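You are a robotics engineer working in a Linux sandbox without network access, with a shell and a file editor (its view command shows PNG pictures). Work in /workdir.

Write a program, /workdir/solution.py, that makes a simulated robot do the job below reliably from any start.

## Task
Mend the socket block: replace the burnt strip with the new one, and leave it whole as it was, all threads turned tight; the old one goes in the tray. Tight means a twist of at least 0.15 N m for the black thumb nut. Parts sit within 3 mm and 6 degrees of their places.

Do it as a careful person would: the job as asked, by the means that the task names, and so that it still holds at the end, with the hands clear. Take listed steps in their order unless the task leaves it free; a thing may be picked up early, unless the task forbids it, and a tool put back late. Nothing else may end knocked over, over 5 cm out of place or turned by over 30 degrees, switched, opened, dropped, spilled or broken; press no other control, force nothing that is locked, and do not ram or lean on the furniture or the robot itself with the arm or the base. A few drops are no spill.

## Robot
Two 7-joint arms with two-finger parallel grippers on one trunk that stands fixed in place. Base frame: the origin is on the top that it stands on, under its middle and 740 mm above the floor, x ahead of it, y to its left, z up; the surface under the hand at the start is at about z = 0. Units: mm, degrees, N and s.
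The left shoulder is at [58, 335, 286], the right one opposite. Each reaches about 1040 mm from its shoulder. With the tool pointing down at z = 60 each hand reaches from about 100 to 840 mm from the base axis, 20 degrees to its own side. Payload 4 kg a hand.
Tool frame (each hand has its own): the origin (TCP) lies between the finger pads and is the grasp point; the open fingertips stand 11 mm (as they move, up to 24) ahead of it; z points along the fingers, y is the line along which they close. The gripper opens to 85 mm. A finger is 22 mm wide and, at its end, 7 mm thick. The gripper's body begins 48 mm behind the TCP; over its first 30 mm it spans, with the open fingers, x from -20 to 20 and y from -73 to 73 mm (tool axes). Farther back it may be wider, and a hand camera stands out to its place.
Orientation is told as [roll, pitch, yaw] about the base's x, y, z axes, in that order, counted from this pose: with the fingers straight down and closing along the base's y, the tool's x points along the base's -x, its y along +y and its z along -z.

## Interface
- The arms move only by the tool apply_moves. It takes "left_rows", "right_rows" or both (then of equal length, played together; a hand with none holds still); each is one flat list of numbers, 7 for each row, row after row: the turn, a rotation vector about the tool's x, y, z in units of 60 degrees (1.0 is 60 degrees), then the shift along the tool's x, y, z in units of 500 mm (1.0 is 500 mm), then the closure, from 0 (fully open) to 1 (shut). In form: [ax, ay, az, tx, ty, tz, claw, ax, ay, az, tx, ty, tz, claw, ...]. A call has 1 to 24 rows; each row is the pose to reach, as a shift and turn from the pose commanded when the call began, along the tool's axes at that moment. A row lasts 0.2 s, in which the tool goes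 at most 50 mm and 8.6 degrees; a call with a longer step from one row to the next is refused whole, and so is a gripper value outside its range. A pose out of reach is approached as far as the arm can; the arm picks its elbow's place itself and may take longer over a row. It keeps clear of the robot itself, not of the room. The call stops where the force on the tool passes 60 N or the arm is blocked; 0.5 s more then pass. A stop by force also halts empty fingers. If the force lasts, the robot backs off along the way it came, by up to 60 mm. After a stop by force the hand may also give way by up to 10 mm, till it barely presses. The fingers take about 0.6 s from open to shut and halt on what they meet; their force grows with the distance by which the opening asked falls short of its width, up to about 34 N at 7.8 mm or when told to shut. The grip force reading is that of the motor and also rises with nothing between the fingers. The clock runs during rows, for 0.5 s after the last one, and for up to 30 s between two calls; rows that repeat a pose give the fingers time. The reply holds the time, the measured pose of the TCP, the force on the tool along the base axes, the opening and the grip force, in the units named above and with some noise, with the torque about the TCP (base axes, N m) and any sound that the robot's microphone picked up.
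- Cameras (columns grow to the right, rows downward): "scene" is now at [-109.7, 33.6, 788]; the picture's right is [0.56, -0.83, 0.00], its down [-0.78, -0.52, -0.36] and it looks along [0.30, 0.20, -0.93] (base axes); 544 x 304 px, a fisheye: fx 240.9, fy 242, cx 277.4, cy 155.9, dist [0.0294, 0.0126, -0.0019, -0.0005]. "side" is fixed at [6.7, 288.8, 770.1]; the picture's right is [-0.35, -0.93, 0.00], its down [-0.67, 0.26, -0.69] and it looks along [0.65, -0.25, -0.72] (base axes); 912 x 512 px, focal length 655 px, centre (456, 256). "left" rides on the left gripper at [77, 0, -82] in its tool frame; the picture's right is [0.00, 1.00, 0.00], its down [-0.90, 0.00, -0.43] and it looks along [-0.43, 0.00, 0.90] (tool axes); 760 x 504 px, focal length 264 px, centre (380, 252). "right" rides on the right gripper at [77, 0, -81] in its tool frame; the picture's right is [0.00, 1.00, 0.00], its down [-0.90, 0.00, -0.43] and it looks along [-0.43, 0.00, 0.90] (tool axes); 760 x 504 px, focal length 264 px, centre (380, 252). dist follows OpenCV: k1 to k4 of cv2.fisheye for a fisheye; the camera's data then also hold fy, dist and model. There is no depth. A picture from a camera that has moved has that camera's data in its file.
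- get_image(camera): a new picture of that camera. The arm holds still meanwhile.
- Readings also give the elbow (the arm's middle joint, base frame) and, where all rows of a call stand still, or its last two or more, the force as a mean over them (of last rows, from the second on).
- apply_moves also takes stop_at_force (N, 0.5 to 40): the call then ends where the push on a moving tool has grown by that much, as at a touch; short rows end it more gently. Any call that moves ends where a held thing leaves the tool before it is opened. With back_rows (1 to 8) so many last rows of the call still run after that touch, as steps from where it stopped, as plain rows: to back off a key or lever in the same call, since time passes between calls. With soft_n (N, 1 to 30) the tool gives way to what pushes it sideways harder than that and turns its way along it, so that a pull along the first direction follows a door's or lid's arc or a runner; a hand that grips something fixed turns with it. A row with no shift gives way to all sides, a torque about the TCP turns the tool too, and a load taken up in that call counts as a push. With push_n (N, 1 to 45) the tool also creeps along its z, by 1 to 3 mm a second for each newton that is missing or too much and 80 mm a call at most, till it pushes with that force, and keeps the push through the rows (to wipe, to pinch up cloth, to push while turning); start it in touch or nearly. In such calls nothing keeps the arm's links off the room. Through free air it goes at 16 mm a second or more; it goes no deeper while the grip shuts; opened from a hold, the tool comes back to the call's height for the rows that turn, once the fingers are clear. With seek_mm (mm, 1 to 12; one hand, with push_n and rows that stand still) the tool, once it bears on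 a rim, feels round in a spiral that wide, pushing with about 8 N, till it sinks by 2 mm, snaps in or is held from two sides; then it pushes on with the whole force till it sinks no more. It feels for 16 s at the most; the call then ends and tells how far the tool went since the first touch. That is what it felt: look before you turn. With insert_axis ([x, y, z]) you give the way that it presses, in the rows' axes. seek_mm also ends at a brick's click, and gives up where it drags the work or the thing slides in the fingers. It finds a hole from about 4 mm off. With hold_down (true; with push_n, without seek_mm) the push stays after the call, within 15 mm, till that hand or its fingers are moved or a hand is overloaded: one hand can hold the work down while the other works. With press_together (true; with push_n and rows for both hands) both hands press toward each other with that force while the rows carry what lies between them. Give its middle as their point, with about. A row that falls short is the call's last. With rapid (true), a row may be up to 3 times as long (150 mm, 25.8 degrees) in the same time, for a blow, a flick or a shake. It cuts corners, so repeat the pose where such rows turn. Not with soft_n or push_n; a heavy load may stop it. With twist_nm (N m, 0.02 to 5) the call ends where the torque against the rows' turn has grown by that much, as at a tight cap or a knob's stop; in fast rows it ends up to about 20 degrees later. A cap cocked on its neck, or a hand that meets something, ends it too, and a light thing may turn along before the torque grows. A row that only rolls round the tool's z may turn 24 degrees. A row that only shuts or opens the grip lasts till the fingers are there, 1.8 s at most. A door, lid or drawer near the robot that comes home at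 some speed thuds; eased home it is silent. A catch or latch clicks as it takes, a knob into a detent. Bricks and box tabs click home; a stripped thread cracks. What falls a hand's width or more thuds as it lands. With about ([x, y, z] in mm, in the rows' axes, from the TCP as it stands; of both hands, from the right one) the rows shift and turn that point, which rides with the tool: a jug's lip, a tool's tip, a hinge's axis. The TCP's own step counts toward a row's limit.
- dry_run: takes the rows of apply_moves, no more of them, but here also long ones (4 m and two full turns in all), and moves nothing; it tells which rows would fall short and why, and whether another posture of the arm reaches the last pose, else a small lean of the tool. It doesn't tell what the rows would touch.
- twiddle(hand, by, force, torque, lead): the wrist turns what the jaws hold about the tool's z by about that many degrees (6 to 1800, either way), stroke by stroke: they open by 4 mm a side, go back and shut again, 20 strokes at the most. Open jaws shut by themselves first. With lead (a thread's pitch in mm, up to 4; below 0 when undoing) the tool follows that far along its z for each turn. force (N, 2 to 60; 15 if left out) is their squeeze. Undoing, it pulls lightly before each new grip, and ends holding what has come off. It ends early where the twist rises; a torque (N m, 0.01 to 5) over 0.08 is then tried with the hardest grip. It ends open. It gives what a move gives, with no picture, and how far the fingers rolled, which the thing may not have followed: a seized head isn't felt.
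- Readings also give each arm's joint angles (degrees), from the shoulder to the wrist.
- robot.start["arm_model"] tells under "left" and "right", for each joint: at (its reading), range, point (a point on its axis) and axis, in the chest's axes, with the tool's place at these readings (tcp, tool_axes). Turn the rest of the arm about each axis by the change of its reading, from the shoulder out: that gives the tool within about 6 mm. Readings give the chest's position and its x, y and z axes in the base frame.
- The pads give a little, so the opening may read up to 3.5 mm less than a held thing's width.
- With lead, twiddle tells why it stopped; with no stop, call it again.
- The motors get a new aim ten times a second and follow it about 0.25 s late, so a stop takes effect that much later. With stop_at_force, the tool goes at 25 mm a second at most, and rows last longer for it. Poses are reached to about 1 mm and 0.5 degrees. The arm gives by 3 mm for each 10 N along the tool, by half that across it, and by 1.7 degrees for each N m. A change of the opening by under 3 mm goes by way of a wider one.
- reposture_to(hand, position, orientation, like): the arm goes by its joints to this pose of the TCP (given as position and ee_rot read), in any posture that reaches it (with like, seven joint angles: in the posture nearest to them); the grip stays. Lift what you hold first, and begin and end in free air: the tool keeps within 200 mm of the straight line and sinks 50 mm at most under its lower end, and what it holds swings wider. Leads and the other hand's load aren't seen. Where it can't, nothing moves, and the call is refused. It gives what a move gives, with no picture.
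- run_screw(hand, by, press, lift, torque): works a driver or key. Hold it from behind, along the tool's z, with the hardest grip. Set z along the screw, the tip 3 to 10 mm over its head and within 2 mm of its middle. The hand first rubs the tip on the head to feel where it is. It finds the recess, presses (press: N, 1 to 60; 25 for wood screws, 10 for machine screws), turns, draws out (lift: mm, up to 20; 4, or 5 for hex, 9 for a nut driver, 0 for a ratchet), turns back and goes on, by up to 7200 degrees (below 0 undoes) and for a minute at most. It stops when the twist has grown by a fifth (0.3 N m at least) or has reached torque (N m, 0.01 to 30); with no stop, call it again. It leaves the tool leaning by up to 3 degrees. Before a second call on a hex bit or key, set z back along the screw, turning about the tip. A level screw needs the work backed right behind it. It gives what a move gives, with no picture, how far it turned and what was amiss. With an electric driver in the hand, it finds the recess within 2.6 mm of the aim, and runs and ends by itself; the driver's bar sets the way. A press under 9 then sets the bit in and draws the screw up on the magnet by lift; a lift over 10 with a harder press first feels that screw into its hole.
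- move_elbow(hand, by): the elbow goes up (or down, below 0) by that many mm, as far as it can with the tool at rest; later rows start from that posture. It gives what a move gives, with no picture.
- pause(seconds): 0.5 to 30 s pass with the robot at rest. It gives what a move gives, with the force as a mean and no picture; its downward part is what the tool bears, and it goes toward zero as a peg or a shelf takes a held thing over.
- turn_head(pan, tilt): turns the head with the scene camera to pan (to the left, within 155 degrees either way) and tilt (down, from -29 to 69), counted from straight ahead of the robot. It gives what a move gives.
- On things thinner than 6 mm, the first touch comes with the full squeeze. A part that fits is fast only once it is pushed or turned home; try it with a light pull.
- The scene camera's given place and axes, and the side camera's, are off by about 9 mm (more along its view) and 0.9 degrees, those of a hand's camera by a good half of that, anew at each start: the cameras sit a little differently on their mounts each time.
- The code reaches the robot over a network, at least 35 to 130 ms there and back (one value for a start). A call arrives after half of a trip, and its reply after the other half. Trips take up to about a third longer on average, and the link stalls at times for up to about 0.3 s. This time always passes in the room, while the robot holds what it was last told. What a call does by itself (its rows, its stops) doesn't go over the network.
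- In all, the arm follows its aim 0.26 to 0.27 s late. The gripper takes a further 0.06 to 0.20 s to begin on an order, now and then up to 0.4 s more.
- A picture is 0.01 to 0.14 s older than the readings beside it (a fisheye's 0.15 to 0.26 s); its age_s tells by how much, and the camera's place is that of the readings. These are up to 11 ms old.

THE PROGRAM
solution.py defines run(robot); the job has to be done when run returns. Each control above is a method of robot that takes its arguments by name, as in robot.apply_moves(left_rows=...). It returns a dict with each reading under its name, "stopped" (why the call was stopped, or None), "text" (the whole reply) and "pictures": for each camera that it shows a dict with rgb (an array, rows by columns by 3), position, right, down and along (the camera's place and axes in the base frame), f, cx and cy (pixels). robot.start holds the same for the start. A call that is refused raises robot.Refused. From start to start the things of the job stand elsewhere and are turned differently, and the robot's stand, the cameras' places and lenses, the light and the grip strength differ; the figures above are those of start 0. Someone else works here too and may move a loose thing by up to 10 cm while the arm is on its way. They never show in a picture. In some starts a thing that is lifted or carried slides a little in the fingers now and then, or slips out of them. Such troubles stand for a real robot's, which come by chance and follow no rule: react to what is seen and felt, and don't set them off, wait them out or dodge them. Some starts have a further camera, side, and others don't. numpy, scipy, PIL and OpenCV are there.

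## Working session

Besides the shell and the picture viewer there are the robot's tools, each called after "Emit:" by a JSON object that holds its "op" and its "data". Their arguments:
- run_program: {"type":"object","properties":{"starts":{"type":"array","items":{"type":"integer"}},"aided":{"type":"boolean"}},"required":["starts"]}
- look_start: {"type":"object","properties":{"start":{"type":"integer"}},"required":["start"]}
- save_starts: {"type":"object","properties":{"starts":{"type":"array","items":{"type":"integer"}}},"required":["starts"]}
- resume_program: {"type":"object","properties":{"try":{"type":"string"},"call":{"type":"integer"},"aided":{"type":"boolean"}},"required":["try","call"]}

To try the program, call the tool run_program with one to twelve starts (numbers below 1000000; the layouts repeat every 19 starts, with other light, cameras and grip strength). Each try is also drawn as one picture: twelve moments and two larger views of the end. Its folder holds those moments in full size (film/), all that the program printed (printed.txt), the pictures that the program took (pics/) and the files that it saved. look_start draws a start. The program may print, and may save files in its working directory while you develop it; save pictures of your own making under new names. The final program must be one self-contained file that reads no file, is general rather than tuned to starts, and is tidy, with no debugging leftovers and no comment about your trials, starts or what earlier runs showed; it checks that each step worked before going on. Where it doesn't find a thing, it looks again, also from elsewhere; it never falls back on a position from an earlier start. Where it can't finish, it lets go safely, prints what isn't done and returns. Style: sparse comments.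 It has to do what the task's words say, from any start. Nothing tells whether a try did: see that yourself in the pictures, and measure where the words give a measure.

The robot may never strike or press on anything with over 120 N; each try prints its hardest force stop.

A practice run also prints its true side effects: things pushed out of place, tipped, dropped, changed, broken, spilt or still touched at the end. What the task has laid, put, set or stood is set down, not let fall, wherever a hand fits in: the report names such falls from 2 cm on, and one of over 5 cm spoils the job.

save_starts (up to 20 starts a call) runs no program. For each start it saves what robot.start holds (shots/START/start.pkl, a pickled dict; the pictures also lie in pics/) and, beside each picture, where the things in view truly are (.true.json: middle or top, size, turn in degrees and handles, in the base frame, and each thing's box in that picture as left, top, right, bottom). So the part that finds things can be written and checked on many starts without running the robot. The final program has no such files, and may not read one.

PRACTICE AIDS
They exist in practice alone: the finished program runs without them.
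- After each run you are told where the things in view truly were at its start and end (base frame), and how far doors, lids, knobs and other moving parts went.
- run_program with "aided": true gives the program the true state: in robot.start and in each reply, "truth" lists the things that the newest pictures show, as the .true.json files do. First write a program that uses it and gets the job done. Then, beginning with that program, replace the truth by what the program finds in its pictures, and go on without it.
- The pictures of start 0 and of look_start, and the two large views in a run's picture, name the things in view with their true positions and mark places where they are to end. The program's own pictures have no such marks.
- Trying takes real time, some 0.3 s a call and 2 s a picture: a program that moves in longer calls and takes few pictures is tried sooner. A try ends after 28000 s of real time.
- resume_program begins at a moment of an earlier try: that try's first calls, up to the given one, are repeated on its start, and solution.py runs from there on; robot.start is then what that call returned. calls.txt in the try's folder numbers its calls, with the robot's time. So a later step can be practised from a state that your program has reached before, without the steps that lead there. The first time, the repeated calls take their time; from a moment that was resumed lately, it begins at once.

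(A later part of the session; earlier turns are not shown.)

```bash
cd /workdir && ls && ls dev runs && cat dev/kin.py && cat dev/lib1.py
```

```text
dev
pics
runs
shots
solution.py
start0
tools_layout.py
dev:
e1.py
e10.py
e11.py
e2.py
e3.py
e4.py
e5.py
e6.py
e7.py
e8.py
e9.py
k1.py
k2.py
kin.py
lib0.py
lib1.py
model.py
mont.py
pr.sh

runs:
002_start0
003_start3
004_start3
005_start3
006_start0
007_start0
008_start0
009_start0
010_start0
011_start0
import numpy as np
from scipy.spatial.transform import Rotation as Rot
UP = np.array([0., 0., 1.])

def turn(axis, deg):
    x, y, z = axis
    K = np.array([[0, -z, y], [z, 0, -x], [-y, x, 0.]])
    a = np.radians(deg)
    return np.eye(3) + np.sin(a) * K + (1 - np.cos(a)) * K @ K

def rotvec(R):
    return Rot.from_matrix(R).as_rotvec(degrees=True)

def tool(heading, lean=0.):
    """Fingers down, leaning out toward the heading, the camera on top."""
    return turn(UP, heading) @ turn((0, -1, 0), lean) @ np.diag([1., -1., -1.])

class Chain:
    def __init__(self, start, side):
        m = start['arm_model'][side]
        o, C = np.array(start['chest position']), np.array(start['chest axes']).T
        self.at = np.array(m['at']); self.lim = np.array(m['range'])
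        self.pts = np.array(m['point']) @ C.T + o
        self.axes = np.array(m['axis']) @ C.T
        self.axes /= np.linalg.norm(self.axes, axis=1)[:, None]
        self.tcp = C @ m['tcp'] + o
        self.R = Rot.from_matrix(C @ np.array(m['tool_axes']).T).as_matrix()
    def fk(self, q):
        R, t = np.eye(3), np.zeros(3)
        P, A = np.empty((7, 3)), np.empty((7, 3))
        for i in range(7):
            P[i], A[i] = R @ self.pts[i] + t, R @ self.axes[i]
            R = R @ turn(self.axes[i], q[i] - self.at[i])
            t = P[i] - R @ self.pts[i]
        return R @ self.tcp + t, R @ self.R, P, A
    def follow(self, q, p, R, n=20, w=1000.):
        q = np.array(q, float)
        for _ in range(n):
            p0, R0, P, A = self.fk(q)
            e = np.r_[(p - p0) / w, np.radians(rotvec(R @ R0.T))]
            if np.abs(e[:3]).max()*w < .05 and np.abs(e[3:]).max()<1e-4: return q, True
            J = np.vstack([np.cross(A, p0 - P).T / w, A.T])
            d = np.degrees(J.T @ np.linalg.solve(J @ J.T + 1e-6 * np.eye(6), e))
            q = q + d * min(1, 10 / np.abs(d).max())
        return q, False

import cv2, time
np.set_printoptions(precision=1, suppress=True, linewidth=220)
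def rpy(r): return Rot.from_euler('xyz', r, degrees=True).as_matrix() @ np.diag([-1., 1., -1.])
def to_rpy(R): return Rot.from_matrix(R @ np.diag([-1., 1., -1.])).as_euler('xyz', degrees=True)
def spin(v): return Rot.from_rotvec(v, degrees=True).as_matrix()
def between(a, b, step=45., astep=8.):
    rv = rotvec(b[1] @ a[1].T)
    n = max(1, int(np.ceil(max(np.linalg.norm(b[0] - a[0]) / step, np.linalg.norm(rv) / astep))))
    return [(a[0] + (b[0] - a[0]) * k / n, spin(rv * k / n) @ a[1]) for k in range(1, n + 1)]
def seed(C,p,R):
    sh=C.pts[1]; w=p-R[:,2]*309.5
    az=np.degrees(np.arctan2(w[1]-sh[1],w[0]-sh[0]))
    sg=np.array([1,1,1,1,1,1,1.])
    q=np.array([az*np.sign(C.axes[0][2]),50,0,60,0,60,0.])
    ok=False
    for a in between(C.fk(q)[:2],(p,R),30,8): q,ok=C.follow(q,*a)
    return q,ok
class Arm:
    def __init__(s, robot, side):
        s.r, s.side = robot, side
        s.C = Chain(robot.start if 'arm_model' in robot.start else MODEL, side)
        s.read(robot.start); s.sync()
        s.claw = 1. if s.last[side+'_finger_force']>10 else float(np.clip(1 - s.width/85., 0, 1))
    def read(s, r):
        s.last=r; k=s.side
        s.p=np.array(r[k+'_position']); s.R=rpy(r[k+'_ee_rot']); s.q=np.array(r[k+'_joint angles']); s.width=r[k+'_gripper_width']
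        s.force=np.array(r.get(k+'_mean force', r[k+'_wrist_force'])); s.torque=np.array(r[k+'_wrist_torque'])
        return r
    def sync(s): s.aim=(s.p.copy(), s.R.copy())
    def play(s, way, claws=None, **kw):
        claws=[s.claw]*len(way) if claws is None else list(claws)
        while way:
            part, way, cl, claws = way[:24], way[24:], claws[:24], claws[24:]
            p0,R0=s.aim
            rows=[float(v) for (p,R),c in zip(part,cl) for v in (*rotvec(R0.T@R)/60, *R0.T@(p-p0)/500, c)]
            s.read(s.r.apply_moves(**{s.side+'_rows': rows}, **kw)); s.aim=part[-1]; s.claw=cl[-1]
            if s.last['stopped']: s.sync(); break
        return s.last['stopped']
    def go(s, p=None, R=None, claw=None, step=45, astep=8, hold=0, tag='go', **kw):
        p=s.aim[0] if p is None else np.array(p,float); R=s.aim[1] if R is None else R
        if claw is not None: s.claw=claw
        w=between(s.aim,(p,R),step,astep)
        r=s.play(w+[w[-1]]*hold,**kw)
        if tag: s.show('%s %s'%(tag,p))
        return r
    def by(s,d,**kw): return s.go(s.aim[0]+np.array(d,float),**kw)
    def exact(s,p,R,tol=.4,**kw):
        p=np.array(p,float); s.go(p,R,tag='',**kw)
        for k in range(3):
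            if np.linalg.norm(s.p-p)<tol: break
            s.go(s.aim[0]+p-s.p, R@s.R.T@s.aim[1],tag='')
        s.show('exact%d %s'%(k,p))
    def grip(s,c): s.go(claw=c,tag='grip %.2f'%c)
    def posture(s,p,R):
        p=np.array(p,float); q,ok=seed(s.C,p,R)
        r=s.read(s.r.reposture_to(hand=s.side,position=[float(v) for v in p],orientation=[float(v) for v in to_rpy(R)],like=[float(v) for v in q])); s.aim=(p,R)
        s.show('posture %s %s %s'%(p,q,ok))
    def show(s, tag=''):
        l=s.last; k=s.side
        print(tag,'| t',l['t'],'pos',s.p,'dR',rotvec(s.R@s.aim[1].T),'F',s.force,'M' if k+'_mean force' in l else '',l[k+'_wrist_torque'],'w',s.width,l[k+'_finger_force'],'j',np.round(s.q).astype(int),(l['stopped'] or '')[:110], *[f'{a}={b}' for a,b in l.items() if 'sound' in a or 'heard' in a or 'note' in a])
    def pic(s): return s.r.get_image(camera=s.side)
def tell(robot, cam='left', skip=('tray','plywood repair board','socket block leaflet'), only=None):
    r=robot.get_image(camera=cam)
    for t in r['truth']:
        if t['name'] not in skip and 'centre' in t and (only is None or only in t['name']): print('    T',t['name'],t['centre'],t['size'],'yaw',t['yaw'],'tilt',t['tilt'],t['foot_top_z'])
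    return r
def nutpose(c,h,lean,z):
    R=tool(h,lean); return np.array([c[0],c[1],z])-R[:,2]*20,R
def stroke(A,c,h0,h1,lean,z,rise,astep,**kw):
    n=int(np.ceil(abs(h1-h0)/astep))
    return [nutpose(c,h0+(h1-h0)*k/n,lean,z+rise*k/n) for k in range(1,n+1)]
def ik3(C,p,R,j3=0.):
    """IK with joint 3 fixed."""
    sh=C.pts[1]; w=p-R[:,2]*309.5-sh
    d=min(np.linalg.norm(w),733); a,b=420.8,314.3
    j4=180-np.degrees(np.arccos((a*a+b*b-d*d)/(2*a*b)))
    j2=90-np.degrees(np.arctan2(w[2],np.hypot(*w[:2]))+np.arccos((a*a+d*d-b*b)/(2*a*d)))
    q=np.array([np.degrees(np.arctan2(w[1],w[0]))*np.sign(C.axes[0][2]),j2,j3,j4,0,60,0.])
    free=[0,1,3,4,5,6]
    for k in range(80):
        p0,R0,P,A=C.fk(q)
        e=np.r_[(p-p0)/1000,np.radians(rotvec(R@R0.T))]
        if np.abs(e).max()<1e-4: return q,True
        J=np.vstack([np.cross(A,p0-P).T/1000,A.T])[:,free]
        dq=np.degrees(J.T@np.linalg.solve(J@J.T+1e-5*np.eye(6),e)); q[free]+=dq*min(1,15/np.abs(dq).max())
    return q,False
seed=ik3
def find(robot,name,cam='left'):
    return [t for t in robot.get_image(camera=cam)['truth'] if name in t['name'] and 'centre' in t]
```

```bash
cd /workdir && cat dev/e11.py && cat dev/model.py | head -c 1500 && cat dev/pr.sh && cat tools_layout.py
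```

```text
def run(robot):
    L,R = Arm(robot,'left'),Arm(robot,'right')
    L.go([654.5,69.5,110],tool(0,0),claw=.1)
    L.exact([654.5,69.5,47],tool(0,0),step=20); L.grip(1); L.by([0,0,20],step=3,hold=2); L.by([0,0,50],step=10,hold=3); tell(robot,only='cover')
    L.go([654.5,210,120]); L.go([654.5,210,40]); L.by([0,0,-20],stop_at_force=3,step=5); L.grip(0); L.by([0,0,90]); tell(robot,only='cover')
    spots=[(430,200),(430,270),(510,290)]
    RH=tool(55,35)@turn(UP,-90); print('cam dir',RH[:,0]); R.claw=1; R.grip(1)
    def hold(x,z):
        R.go(np.array([x,69.7,z+12])-RH[:,2]*24,RH,step=20); R.by([0,0,-15],step=3,stop_at_force=3,tag='HOLDTOUCH')
        R.play([R.aim]*4,push_n=12,hold_down=True,insert_axis=[float(v) for v in R.aim[1].T@-UP]); R.show('HOLD'); R.sync()
    R.posture(np.array([560,40,150.]),RH); hold(585,52)
    for x,sp in zip((725,655,585),spots):
        lean=12 if x>700 else 0
        if x==585: R.by([-20,-20,30]); hold(524,54)
        L.go(*nutpose((x,69.7),0,lean,80),claw=.35)
        L.exact(*nutpose((x,69.7),0,lean,46.5 if lean else 45),step=20); L.grip(1); robot.get_image(camera='side')
        L.by([0,0,8],step=2,hold=2,tag='PULL'); R.read(L.last); R.show('HOLD')
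        if L.force[2]<-2: tell(robot); return
        L.by([0,0,30],step=10)
        L.go(*nutpose((x,200),0,lean,90));L.go(*nutpose(sp,0,lean,90)); L.go(*nutpose(sp,0,lean,25)); L.by([0,0,-20],stop_at_force=3,step=5); L.grip(.3); L.by([0,0,80])
    R.by([-30,-30,80]); R.posture([300,-230,430],tool(20,0))
    L.go([620,83.7,100],tool(0,0),claw=1-22/85); L.exact([620,83.7,49.5],tool(0,0),step=10); L.grip(1); L.pic()
    L.by([0,0,30],step=5,hold=3); tell(robot,only='burnt')
    L.by([0,-70,20]); L.pic(); L.by([-60,0,0]); L.pic(); L.by([120,0,0]); L.pic()
    for dx,dy,yaw in ((0,0,0),(0,1.2,0),(1.5,-1.2,0),(-2.5,0,0),(0,2.2,0),(0,0,1),(0,0,0)):
        L.go([620+dx,83.7+dy,80],tool(yaw,0)); L.exact([620+dx,83.7+dy,61],tool(yaw,0),step=10); print('TRY',dx,dy,yaw); tell(robot,only='burnt')
        L.by([0,0,-18],step=2,stop_at_force=6,tag='INSERT'); tell(robot,only='strip')
        L.by([0,0,25],step=3,tag='out')
    L.go([620,83.7,100],tool(0,0)); L.go([337,-68,100]); L.go([337,-68,55]); L.by([0,0,-25],step=4,stop_at_force=3); L.grip(1-25/85); L.by([0,0,70]); tell(robot,only='burnt')
    L.go([655,70,100],claw=0); L.pic(); L.go([600,70,60]); L.pic(); L.go([655,70,60],tool(-90,0)); L.pic(); L.go([655,70,110],tool(0,0))
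    for x,sp in zip((725,655,585),spots):
        lean=12 if x>700 else 0
        L.go(*nutpose(sp,0,lean,90),claw=.35); c=min((t['centre'] for t in find(robot,'outlet')),key=lambda c:np.hypot(c[0]-sp[0],c[1]-sp[1]))
        L.exact(*nutpose(c,0,lean,12.5 if lean else 11),step=20); L.grip(1); L.by([0,0,80],step=15); L.go(*nutpose((x,69.7),0,lean,90)); L.exact(*nutpose((x,69.7),0,lean,55),step=15); L.pic()
        L.by([0,0,-16],step=2,stop_at_force=8,tag='INSERT'); L.grip(.35); L.by([0,0,50])
    L.go([654.5,210,110],tool(0,0),claw=.1); c=find(robot,'cover')[0]['centre']
    L.exact([c[0],c[1],29],tool(0,0),step=20); L.grip(1); L.by([0,0,80],step=15)
    for dx,dy,yaw in ((0,0,0),(1.5,0,0),(0,1.5,0),(0,0,.7),(-2.5,-1,0),(0,0,0)):
        L.go([654.5+dx,69.7+dy,100],tool(yaw,0)); L.exact([654.5+dx,69.7+dy,68],tool(yaw,0),step=10); print('TRY',dx,dy,yaw); tell(robot,only='cover')
        L.by([0,0,-26],step=2,stop_at_force=6,tag='INSERT'); tell(robot,only='cover')
        L.by([0,0,30],step=3,tag='out')
    L.exact([654.5,69.7,68],tool(0,0)); L.by([0,0,-26],step=2,stop_at_force=6,tag='INSERT'); L.grip(.1); L.by([0,0,70])
    L.go([600,290,100],claw=.55); c=min((t['centre'] for t in find(robot,'nut')),key=lambda c:c[0])
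    L.exact([c[0],c[1],26.5],tool(0,0),step=20); L.grip(1); L.by([0,0,80],step=15)
    for dx,dy in ((0,0),(1,0),(0,1.5),(-2,0),(0,-2.5),(0,0)):
        L.go([523.5+dx,69.7+dy,90]); L.exact([523.5+dx,69.7+dy,84],tool(0,0),step=10); print('TRY',dx,dy); tell(robot,only='nut')
        L.by([0,0,-16],step=2,stop_at_force=4,tag='INSERT'); tell(robot,only='nut')
        L.by([0,0,15],step=3,tag='out')
MODEL={'arm_model': {'left': {'at': [-18.06, 23.36, -41.26, 89.64, 15.87, 73.01, 154.46], 'range': [[-175.0, 175.0], [-126.0, 126.0], [-175.0, 175.0], [2.0, 145.0], [-175.0, 175.0], [-117.0, 117.0], [-175.0, 175.0]], 'point': [[60.0, 330.0, -128.3], [58.3, 335.1, 0.0], [135.7, 367.0, 193.2], [212.8, 387.1, 388.0], [390.5, 295.5, 328.7], [481.8, 251.6, 297.7], [481.7, 251.5, 130.3]], 'axis': [[0.0, 0.0, -1.0], [-0.31, 0.9507, 0.0], [0.377, 0.1229, 0.918], [0.3425, 0.9024, -0.2615], [0.8629, -0.4123, -0.2923], [0.4311, 0.9023, 0.0], [0.0, 0.0, -1.0]], 'slides': [False, False, False, False, False, False, False], 'tcp': [481.7, 251.5, -11.8], 'tool_axes': [[-1.0, -0.0001, 0.0], [-0.0001, 1.0, 0.0], [0.0, 0.0, -1.0]]}, 'right': {'at': [9.32, 20.32, -28.72, 79.56, 9.69, 82.54, 142.22], 'range': [[-175.0, 175.0], [-126.0, 126.0], [-175.0, 175.0], [2.0, 145.0], [-175.0, 175.0], [-117.0, 117.0], [-175.0, 175.0]], 'point': [[60.0, -330.0, -128.3], [60.9, -335.3, 0.0], [134.0, -329.8, 197.3], [202.3, -312.9, 395.7], [361.9, -181.2, 369.7], [444.8, -116.8, 356.0], [444.8, -116.6, 188.6]], 'axis': [[0.0, 0.0, 1.0], [-0.1619, 0.9868, 0.0], [-0.3426, -0.0562, -0.9378], [-0.5866, 0.7925, 0.1668], [-0.7837, -0.6074, 0.1296], [-0.6126, 0.7904, -0.0001], [-0.0003, -0.0001, 1.0]], 'slides': [False, False, False, False, False, False, False], 'tcp': [444.8, -116.6, 46.5], 'tool_axes': [[-1.0, 0.0, -0.0003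], [0.0, 1.0, 0.0001], [0.0003, 0.0001, -1.0]]}}, 'chest position': [0.1, -0.1, 285.9], 'chestsed -e 's/ j \[[^]]*\]//' -e 's/dR \[[^]]*\]//' -e 's/\[50.0, 46.0, 18.0\]//' -e 's/\[200.0, 12.0, 15.0\]//' -e 's/  */ /g' -e 's/stopped in row.*changed by as much.*/TOUCH/' $1 | cut -c1-${2:-260}
import json,glob,pickle
for s in range(19):
    seen={}
    for f in glob.glob(f'shots/{s}/pics/*.true.json'):
        for t in json.load(open(f))['things']:
            if 'centre' in t: seen[(t['name'],tuple(t['centre']))]=t
    st=pickle.load(open(f'shots/{s}/start.pkl','rb'))
    print('==',s,list(st['pictures']),st['left_position'],st['right_position'],st['chest position'],st['head pan, tilt'],st['left_ee_rot'])
    for (n,c),t in sorted(seen.items()):
        print('   ',n,c,t['size'],t['yaw'],t['foot_top_z'])
```

Emit:
{"op": "resume_program", "data": {"try": "008_start0", "call": 184, "aided": true}}

```text
start 0: the program ran to its end; ended at 747 s after 338 calls; force stops 3, the hardest at 88 N; side effects: xb nut1 is still touched; picture: runs/012_start0/film.png
truly, at the start (base frame, mm): new strip middle [973.0, -22.0, 18.0], turned 95.0 degrees; orange block cover middle [655.0, 70.0, 30.0], turned 180.0 degrees; white outlet middle [725.0, 70.0, 43.0], turned 180.0 degrees; white outlet middle [655.0, 70.0, 43.0], turned 180.0 degrees; white outlet middle [585.0, 70.0, 43.0], turned 180.0 degrees; black thumb nut middle [786.0, 70.0, 49.0], turned -180.0 degrees; black thumb nut middle [524.0, 70.0, 49.0], turned -180.0 degrees; tray top [372.0, -68.0, 14.0], turned 0.0 degrees; tray middle [372.0, -68.0, 21.0], turned -180.0 degrees; grey socket block base middle [630.0, 92.0, 32.0], turned 180.0 degrees; plywood repair board middle [655.0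, 10.0, 8.0], turned -180.0 degrees; socket block leaflet middle [739.0, -283.0, 133.0], turned -171.0 degrees
truly, at the end (base frame, mm): blue contact strip middle [675.0, -4.0, 26.0], turned -178.0 degrees; new strip middle [996.0, -67.0, 18.0], turned 97.0 degrees; orange block cover middle [652.0, 87.0, 24.0], turned -177.0 degrees; white outlet middle [744.0, 13.0, 43.0], turned -178.0 degrees; white outlet middle [674.0, 11.0, 44.0], turned -180.0 degrees; white outlet middle [604.0, 9.0, 43.0], turned -178.0 degrees; black thumb nut middle [701.0, 292.0, 8.0], turned -140.0 degrees; black thumb nut middle [522.0, 68.0, 65.0], turned 113.0 degrees; burnt strip middle [674.0, 24.0, 26.0], turned -178.0 degrees; tray top [396.0, -130.0, 14.0], turned 0.0 degrees; grey socket block base middle [648.0, 32.0, 32.0], turned -178.0 degrees; plywood repair board middle [677.0, -48.0, 8.0], turned -178.0 degrees; tray middle [396.0, -130.0, 21.0], turned -180.0 degrees; socket block leaflet middle [739.0, -295.0, 133.0], turned -175.0 degrees
1  49 -29] 
    T black thumb nut [701.0, 292.0, 8.0] [26.0, 26.0, 15.0] yaw -140.0 tilt 0 [0.0, 15.0]
    T black thumb nut [521.0, 69.0, 50.0] [26.0, 26.0, 15.0] yaw 113.0 tilt 1 [43.0, 58.0]
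out [521.5  69.7  83. ] | t 729.6 pos [522.   68.3  83.6] dR [0. 0. 0.] F [-0.6 -0.6 -0.3]  [0.01, 0.0, -0.02] w 24.1 34.2 j [ 30  43   1  86  -1  51 -29] 
go [523.5  67.2  90. ] | t 730.4 pos [524.   65.6  89.4] dR [0. 0. 0.] F [-0.3 -0.7 -0.3]  [0.03, -0.02, -0.03] w 24.1 33.6 j [ 30  43   1  85  -1  52 -29] 
exact2 [523.5  67.2  84. ] | t 733.7 pos [523.4  67.8  84.1] dR [ 0.1 -0.   0.1] F [ 0.6 -0.1 -0.1]  [0.01, -0.02, 0.0] w 24.1 33.5 j [ 30  43   1  86  -1  51 -29] 
TRY 0 -2.5
    T black thumb nut [701.0, 292.0, 8.0] [26.0, 26.0, 15.0] yaw -140.0 tilt 0 [0.0, 15.0]
    T black thumb nut [522.0, 68.0, 66.0] [26.0, 26.0, 15.0] yaw 113.0 tilt 1 [58.0, 73.0]
INSERT [524.   68.9  69.7] | t 736.1 pos [523.9  67.4  70.5] dR [ 0.1 -0.   0.1] F [-0.5 -1.4  1.5]  [-0.04, 0.0, -0.02] w 24.1 33.8 j [ 30  44   1  86  -1  49 -29] 
    T black thumb nut [701.0, 292.0, 8.0] [26.0, 26.0, 15.0] yaw -140.0 tilt 0 [0.0, 15.0]
    T black thumb nut [523.0, 67.0, 52.0] [26.0, 26.0, 15.0] yaw 113.0 tilt 1 [44.0, 59.0]
out [524.   68.9  84.7] | t 737.9 pos [523.3  67.9  84.3] dR [ 0.1 -0.   0.1] F [ 0.4  0.6 -0.3]  [-0.03, -0.02, 0.02] w 24.1 32.8 j [ 30  43   1  86  -1  51 -29] 
go [523.5  69.7  90. ] | t 738.8 pos [523.3  68.8  89.6] dR [ 0.1 -0.   0.1] F [-0.2 -0.3 -0.1]  [0.02, -0.02, 0.0] w 24.1 33.7 j [ 30  43   1  86  -1  52 -29] 
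exact2 [523.5  69.7  84. ] | t 742.1 pos [522.9  69.7  84.6] dR [-0. -0.  0.] F [ 0.3 -0.6 -0.7]  [-0.01, -0.04, 0.02] w 24.1 33.6 j [ 30  43   1  86  -1  51 -28] 
TRY 0 0
    T black thumb nut [701.0, 292.0, 8.0] [26.0, 26.0, 15.0] yaw -140.0 tilt 0 [0.0, 15.0]
    T black thumb nut [522.0, 70.0, 66.0] [26.0, 26.0, 15.0] yaw 113.0 tilt 1 [58.0, 74.0]
INSERT [523.2  69.5  68.2] | t 744.8 pos [523.6  67.9  69.5] dR [0. 0. 0.] F [-0.2 -0.6  0.6]  [-0.02, 0.01, 0.01] w 24.1 34.2 j [ 30  44   1  87  -1  48 -28] stopped in row 8 (left hand): the force on the tool changed by as much as was asked; the commanded pose now li
    T black thumb nut [701.0, 292.0, 8.0] [26.0, 26.0, 15.0] yaw -140.0 tilt 0 [0.0, 15.0]
    T black thumb nut [522.0, 68.0, 51.0] [26.0, 26.0, 15.0] yaw 113.0 tilt 0 [43.0, 58.0]
out [523.6  67.9  84.5] | t 746.6 pos [523.   68.6  84.1] dR [0. 0. 0.] F [-1.   0.5  0.2]  [0.0, 0.02, -0.02] w 24.1 33.8 j [ 30  43   1  86  -1  50 -28]
```

```bash
cd /workdir && sh dev/pr.sh runs/012_start0/printed.txt 220 | head -90
```

```text
go [654.5 69.5 110. ] | t 347.3 pos [654.9 70. 108.7] F [ 0.5 -0.1 -0.2] [0.06, 0.0, -0.05] w 76.6 0.0 
exact2 [654.5 69.5 47. ] | t 352.0 pos [654.3 70.3 47.3] F [ 0.4 -0.1 -0.3] [-0.02, 0.01, 0.02] w 76.6 0.0 
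grip 1.00 [654.2 69.8 49. ] | t 353.8 pos [654.4 69.8 47.1] F [-0.1 0.1 0. ] M [0.1, 0.38, -0.04] w 57.9 34.0 
go [654.2 69.8 69. ] | t 356.2 pos [654.7 71.6 67.8] F [-0.4 -0.2 -0.9] M [-0.03, -0.01, -0.03] w 57.9 33.6 
go [654.2 69.8 119. ] | t 358.4 pos [653.5 70.4 118.6] F [ 0.1 -0.2 -0.8] M [0.01, 0.01, -0.05] w 57.9 34.1 
 T orange block cover [653.0, 70.0, 102.0] [300.0, 58.0, 24.0] yaw 180.0 tilt 0 [89.0, 114.0]
go [654.5 210. 120. ] | t 360.0 pos [651.8 212.8 120.9] F [-0.5 -0.6 -0.8] [0.0, -0.03, 0.0] w 57.9 33.6 
go [654.5 210. 40. ] | t 361.1 pos [655.2 211.5 40.6] F [ 0.4 -0.2 -1.3] [-0.02, 0.01, -0.04] w 57.9 33.6 
go [654.5 210. 20. ] | t 362.7 pos [655.2 210.3 29.2] F [-0.6 0.6 0.3] [-0.01, -0.22, 0.02] w 57.9 33.6 TOUCH
grip 0.00 [655.2 210.3 29.2] | t 363.7 pos [655. 210.3 29.1] F [ 0.1 -0.1 0.2] M [0.0, -0.01, 0.0] w 85.4 0.1 
go [655.2 210.3 119.2] | t 365.5 pos [656.7 212.2 118.4] F [0. 0.3 0.3] [-0.04, -0.01, 0.0] w 85.4 0.1 
 T orange block cover [655.0, 210.0, 12.0] [300.0, 58.0, 24.0] yaw 180.0 tilt 0 [0.0, 24.0]
cam dir [-0.8 0.6 0. ]
grip 1.00 [ 333. -279. 427.5] | t 367.1 pos [ 333. -279.1 427.5] F [0. 0.2 0.1] M [0.03, -0.03, -0.01] w 0.1 24.0 
posture [560. 40. 150.] [ 29.3 34.9 0. 101.6 -52.7 18.2 162.8] True | t 371.9 pos [560.2 39.7 149.3] F [-0.1 0.2 0.6] [-0.01, 0.0, -0.03] w 0.1 25.0 
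go [577.1 58.4 83.7] | t 373.3 pos [579. 59.1 84.1] F [-0.5 0.1 0.7] [0.0, -0.02, 0.01] w 0.1 24.5 
HOLDTOUCH [577.1 58.4 68.7] | t 375.0 pos [577.7 58.3 73.8] F [ 0.1 -0.5 -0.3] [0.0, -0.03, -0.01] w 0.1 23.9 TOUCH
HOLD | t 376.4 pos [577.8 58.4 73.6] F [-2.9 -2.4 9.6] M [0.04, 0.04, 0.0] w 0.1 24.4 
go [720.8 69.7 99.6] | t 378.6 pos [722.8 70.9 101.7] F [-0.1 0.2 -0.6] [0.01, -0.01, -0.02] w 55.1 0.1 
exact2 [720.8 69.7 66.1] | t 382.9 pos [721.2 70. 66.5] F [-0.3 0. 1. ] [0.0, 0.01, 0.02] w 55.1 0.0 
grip 1.00 [720.4 68.9 65.3] | t 384.1 pos [721.1 70.4 66.3] F [-0.2 0.1 -0.1] M [0.02, 0.0, 0.04] w 38.0 34.1 
PULL [720.4 68.9 73.3] | t 386.1 pos [721.5 71.1 72.7] F [ 0. -0.2 -0.1] M [-0.01, 0.02, 0.0] w 38.0 34.0 heard=pop
HOLD | t 386.1 pos [578.1 58.5 73.6] F [-3.2 -2.7 12.2] M [0.06, 0.01, 0.02] w 0.1 24.6 heard=pop
go [720.4 68.9 103.3] | t 387.5 pos [721.7 70.7 104.7] F [-0.6 -0.3 -1.2] [0.01, -0.01, -0.05] w 38.0 33.9 
go [720.8 200. 109.6] | t 388.9 pos [722.5 203.5 108.1] F [ 0.6 -0.1 0.3] [-0.01, 0.03, 0.02] w 38.0 33.6 
go [425.8 200. 109.6] | t 390.9 pos [425.3 204.6 113.1] F [-0.7 0.2 -0.8] [0.02, 0.0, -0.01] w 38.0 34.0 
go [425.8 200. 44.6] | t 391.9 pos [425.1 203. 48.7] F [ 0.7 0.1 -0.4] [0.03, 0.02, -0.01] w 38.0 33.9 
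go [425.8 200. 24.6] | t 393.5 pos [426.8 202.7 32.8] F [-0.5 0. 1.4] [0.02, 0.01, 0.0] w 38.0 34.0 TOUCH
grip 0.30 [426.8 202.7 32.8] | t 394.8 pos [426.9 202.7 32.9] F [ 0.1 -0.2 0. ] M [-0.01, 0.0, 0.01] w 59.9 0.0 
go [426.8 202.7 112.8] | t 395.8 pos [424.9 203.6 113.7] F [ 0.6 -0.1 -0.3] [0.01, 0.03, 0.01] w 59.9 0.2 
go [655. 69.7 100. ] | t 397.9 pos [578.9 105. 107.9] F [ 0.1 0.3 -0.1] [-0.04, 0.01, 0.01] w 55.8 0.1 stopped in row 6 (left hand): the arm was blocked (hand on the other arm); the commanded pose is now the measu
exact2 [655. 69.7 65. ] | t 402.8 pos [642.1 63.6 66.1] F [-25.7 2.1 8.4] [-0.64, -0.8, -1.39] w 56.9 2.5 
grip 1.00 [655. 69.7 65. ] | t 404.6 pos [643.6 66.4 69.3] F [-27.8 4.1 11.9] M [-0.22, -1.02, -0.8] w 38.4 33.3 
PULL [655. 69.7 73. ] | t 406.6 pos [644.4 66.5 71. ] F [-23.4 3.3 2.8] M [0.0, -1.19, -1.23] w 38.4 33.8 heard=pop
HOLD | t 406.6 pos [652.9 3.2 50.6] F [22. 1.3 -3.4] M [-0.08, 1.61, -0.09] w 0.1 24.2 heard=pop
go [655. 69.7 103. ] | t 407.8 pos [657.4 73.7 106. ] F [1. 2.2 1.3] [-0.15, 0.02, 0.03] w 38.4 33.9 
go [655. 200. 110.] | t 409.8 pos [651.2 200.3 114.4] F [ 0.4 1.1 -0.6] [-0.01, -0.02, 0.01] w 38.4 33.3 
go [430. 270. 110.] | t 411.9 pos [429.1 265. 114.4] F [ 0.4 -0.1 0.3] [-0.01, 0.0, -0.01] w 38.4 33.0 
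go [430. 270. 45.] | t 413.7 pos [428.9 267. 50.2] F [-0.1 0.5 0.3] [0.01, -0.03, 0.01] w 38.4 33.6 
go [430. 270. 25.] | t 415.2 pos [427.9 266. 36.1] F [ 0. -1.1 -0.9] [0.03, 0.02, -0.02] w 38.4 33.4 TOUCH
grip 0.30 [427.9 266. 36.1] | t 416.3 pos [427.9 266. 36. ] F [-0.3 -0.2 0. ] M [0.0, 0.01, -0.03] w 60.1 0.1 
go [427.9 266. 116.1] | t 417.5 pos [428.3 268.3 117.2] F [ 1.3 0.5 -0.8] [0.0, 0.01, 0.02] w 60.1 0.1 
go [557.8 38.4 103.6] | t 418.3 pos [621.2 -9.6 80.7] F [-0.4 1.1 0.2] [-0.02, -0.02, 0.01] w 0.1 24.5 
go [516.1 58.4 85.7] | t 419.6 pos [580.8 16.1 70.8] F [-0.2 -0.8 0.4] [0.01, 0.0, 0.01] w 0.1 24.6 
HOLDTOUCH [516.1 58.4 70.7] | t 421.2 pos [578.5 17.5 53.9] F [ 0.1 -0.3 0.3] [-0.04, 0.0, 0.04] w 0.1 24.4 
HOLD | t 422.6 pos [576.3 17.8 34.9] F [0.1 0.6 0.1] M [0.04, -0.03, 0.01] w 0.1 24.1 
go [585. 69.7 100. ] | t 424.5 pos [581.4 75.6 101.6] F [-6.1 7. 5.5] [-0.42, -0.17, -0.3] w 55.2 0.1 
exact2 [585. 69.7 65. ] | t 428.2 pos [593.9 67.4 96.7] F [-0.2 1.5 0.8] [-0.07, -0.01, 0.04] w 59.9 0.0 stopped in row 1 (left hand): the force on the tool passed its limit at 69 N (the readings are from after the 
grip 1.00 [593.9 67.4 96.7] | t 429.4 pos [593.5 67.2 96.2] F [0.1 0.3 0.1] M [0.01, 0.01, -0.02] w 0.0 27.7 
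PULL [593.9 67.4 104.7] | t 431.3 pos [594.6 67.4 104.7] F [-0.2 0. -0.2] M [0.03, 0.0, 0.0] w 0.0 27.4 
HOLD | t 431.3 pos [580.1 15. 34.6] F [-0.7 -1.1 3.6] M [0.0, 0.0, -0.01] w 0.1 24.2 
go [593.9 67.4 134.7] | t 432.7 pos [593.4 65.6 134.5] F [0.7 0.8 0. ] [-0.01, 0.02, 0.0] w 0.0 27.7 
go [585. 200. 110.] | t 434.2 pos [585.1 196.9 111. ] F [ 0.1 -0.2 0.5] [0.02, -0.03, 0.0] w 0.0 27.3 
go [510. 290. 110.] | t 435.6 pos [509.6 289.1 112.7] F [0.1 0.3 0.3] [0.0, 0.01, 0.01] w 0.0 27.1 
go [510. 290. 45.] | t 436.6 pos [508.3 291.8 48.8] F [ 0.5 0.1 -0.4] [0.02, 0.0, 0.02] w 0.0 27.1 
go [510. 290. 25.] | t 438.0 pos [507.4 290.6 27.6] F [0. 1. 0.2] [-0.01, 0.03, 0.03] w 0.0 27.5 
grip 0.30 [510. 290. 25.] | t 439.2 pos [508.1 291.2 28. ] F [0.1 0. 0.1] M [-0.02, -0.01, 0.01] w 59.7 0.0 
go [510. 290. 105.] | t 440.2 pos [510.9 289.9 107.5] F [-0.2 -0.1 -0.4] [-0.03, -0.04, 0.04] w 59.7 0.0 
go [546.3 -12.2 114.9] | t 441.5 pos [560. -22.2 115.5] F [ 0.1 0.6 -0.4] [0.0, 0.0, 0.01] w 0.1 23.7 
posture [ 300. -230. 430.] [22.4 -7.2 0. 90.6 0. 96.6 -2.4] True | t 449.8 pos [ 300. -229.7 430. ] F [ 0.4 -0.4 0.1] [0.03, 0.03, 0.0] w 0.1 24.0 
go [620. 83.7 100. ] | t 451.6 pos [620.6 82.1 100.8] F [-0.7 -0.4 -0.9] [0.02, -0.01, -0.02] w 21.4 0.0 
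exact2 [620. 83.7 49.5] | t 456.1 pos [619.1 81.1 59. ] F [-1.5 2.5 3.6] [0.05, 0.06, -0.03] w 21.8 0.8 stopped in row 1 (left hand): the force on the tool passed its limit at 62 N (the readings are from after the 
grip 1.00 [619.1 81.1 59. ] | t 457.8 pos [621.3 80.7 61.4] F [-0.1 3.1 4.7] M [0.06, 0.04, -0.06] w 0.0 24.3 
go [619.1 81.1 89. ] | t 459.0 pos [618.7 79.2 61.6] F [-0.1 -0.5 -0.5] [0.0, -0.01, 0.01] w 0.0 27.4 stopped in row 3 (left hand): the held thing left the tool; the commanded pose is now the measured one
 T burnt strip [656.0, 82.0, 26.0] yaw -180.0 tilt 0 [18.0, 33.0]
go [618.7 9.2 81.6] | t 460.3 pos [618.9 10. 79.2] F [-0.2 0.2 -0.4] [-0.01, -0.01, -0.04] w 0.0 27.6 
go [558.7 9.2 81.6] | t 461.5 pos [558.4 10.8 80.4] F [-0.8 0.3 0.5] [-0.04, 0.01, 0.02] w 0.0 27.5 
go [678.7 9.2 81.6] | t 462.9 pos [677.3 9.6 79.6] F [-0.7 -1.4 -0.3] [0.01, 0.0, 0.03] w 0.0 26.7 
go [620. 83.7 80. ] | t 464.3 pos [620.4 82. 80.7] F [0.6 0.7 0.3] [-0.02, -0.01, 0.02] w 0.0 27.0 
exact2 [620. 83.7 61. ] | t 467.8 pos [620.2 84.1 61.4] F [ 0.8 -1. 2.5] [-0.01, 0.0, 0.03] w 0.0 26.9 
TRY 0 0 0
 T burnt strip [656.0, 82.0, 26.0] yaw -180.0 tilt 0 [18.0, 33.0]
INSERT [618.8 84.7 41.6] | t 469.3 pos [619.3 84.7 61.4] F [-1.9 1.4 2.1] [-0.01, 0.05, -0.05] w 0.0 23.7 TOUCH
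 T blue contact strip [656.0, 53.0, 26.0] yaw 180.0 tilt 0 [18.0, 33.0]
 T new strip [974.0, -24.0, 18.0] yaw 95.0 tilt 0 [10.0, 25.0]
 T burnt strip [656.0, 82.0, 26.0] yaw -180.0 tilt 0 [18.0, 33.0]
out [619.3 84.7 86.4] | t 471.8 pos [619.8 84.2 86.1] F [ 0.1 0.4 -0.9] [-0.04, 0.03, 0.03] w 0.0 26.4 
go [620. 84.9 80. ] | t 472.7 pos [620.1 84.5 79.9] F [-0.8 0.2 0.7] [0.0, 0.01, 0.01] w 0.0 26.9 
exact2 [620. 84.9 61. ] | t 475.4 pos [620.1 84.8 61.3] F [ 0.9 -1. 3.3] [-0.01, 0.03, -0.01] w 0.0 23.8 
TRY 0 1.2 0
 T burnt strip [656.0, 82.0, 26.0] yaw -180.0 tilt 0 [18.0, 33.0]
INSERT [620. 85.5 42.2] | t 476.9 pos [619.6 85. 61.3] F [ 1.2 -0.5 1.3] [-0.02, -0.05, 0.05] w 0.0 27.7 TOUCH
 T blue contact strip [656.0, 53.0, 26.0] yaw 180.0 tilt 0 [18.0, 33.0]
 T new strip [974.0, -24.0, 18.0] yaw 95.0 tilt 0 [10.0, 25.0]
 T burnt strip [656.0, 82.0, 26.0] yaw -180.0 tilt 0 [18.0, 33.0]
out [619.6 85. 86.3] | t 479.5 pos [619.6 85. 86.6] F [ 0.4 0.1 -0.6] [-0.01, 0.02, -0.01] w 0.0 27.2 
go [621.5 82.5 80. ] | t 480.3 pos [620.8 83. 79.5] F [-1.1 0.6 -0.3] [0.02, -0.05, -0.02] w 0.0 27.3 
exact2 [621.5 82.5 61. ] | t 483.9 pos [621.7 81.5 60.9] F [0.4 0.5 0.3] [-0.02, 0.01, 0.0] w 0.0 26.8 
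TRY 1.5 -1.2 0
 T burnt strip [656.0, 82.0, 26.0] yaw -180.0 tilt 0 [18.0, 33.0]
```

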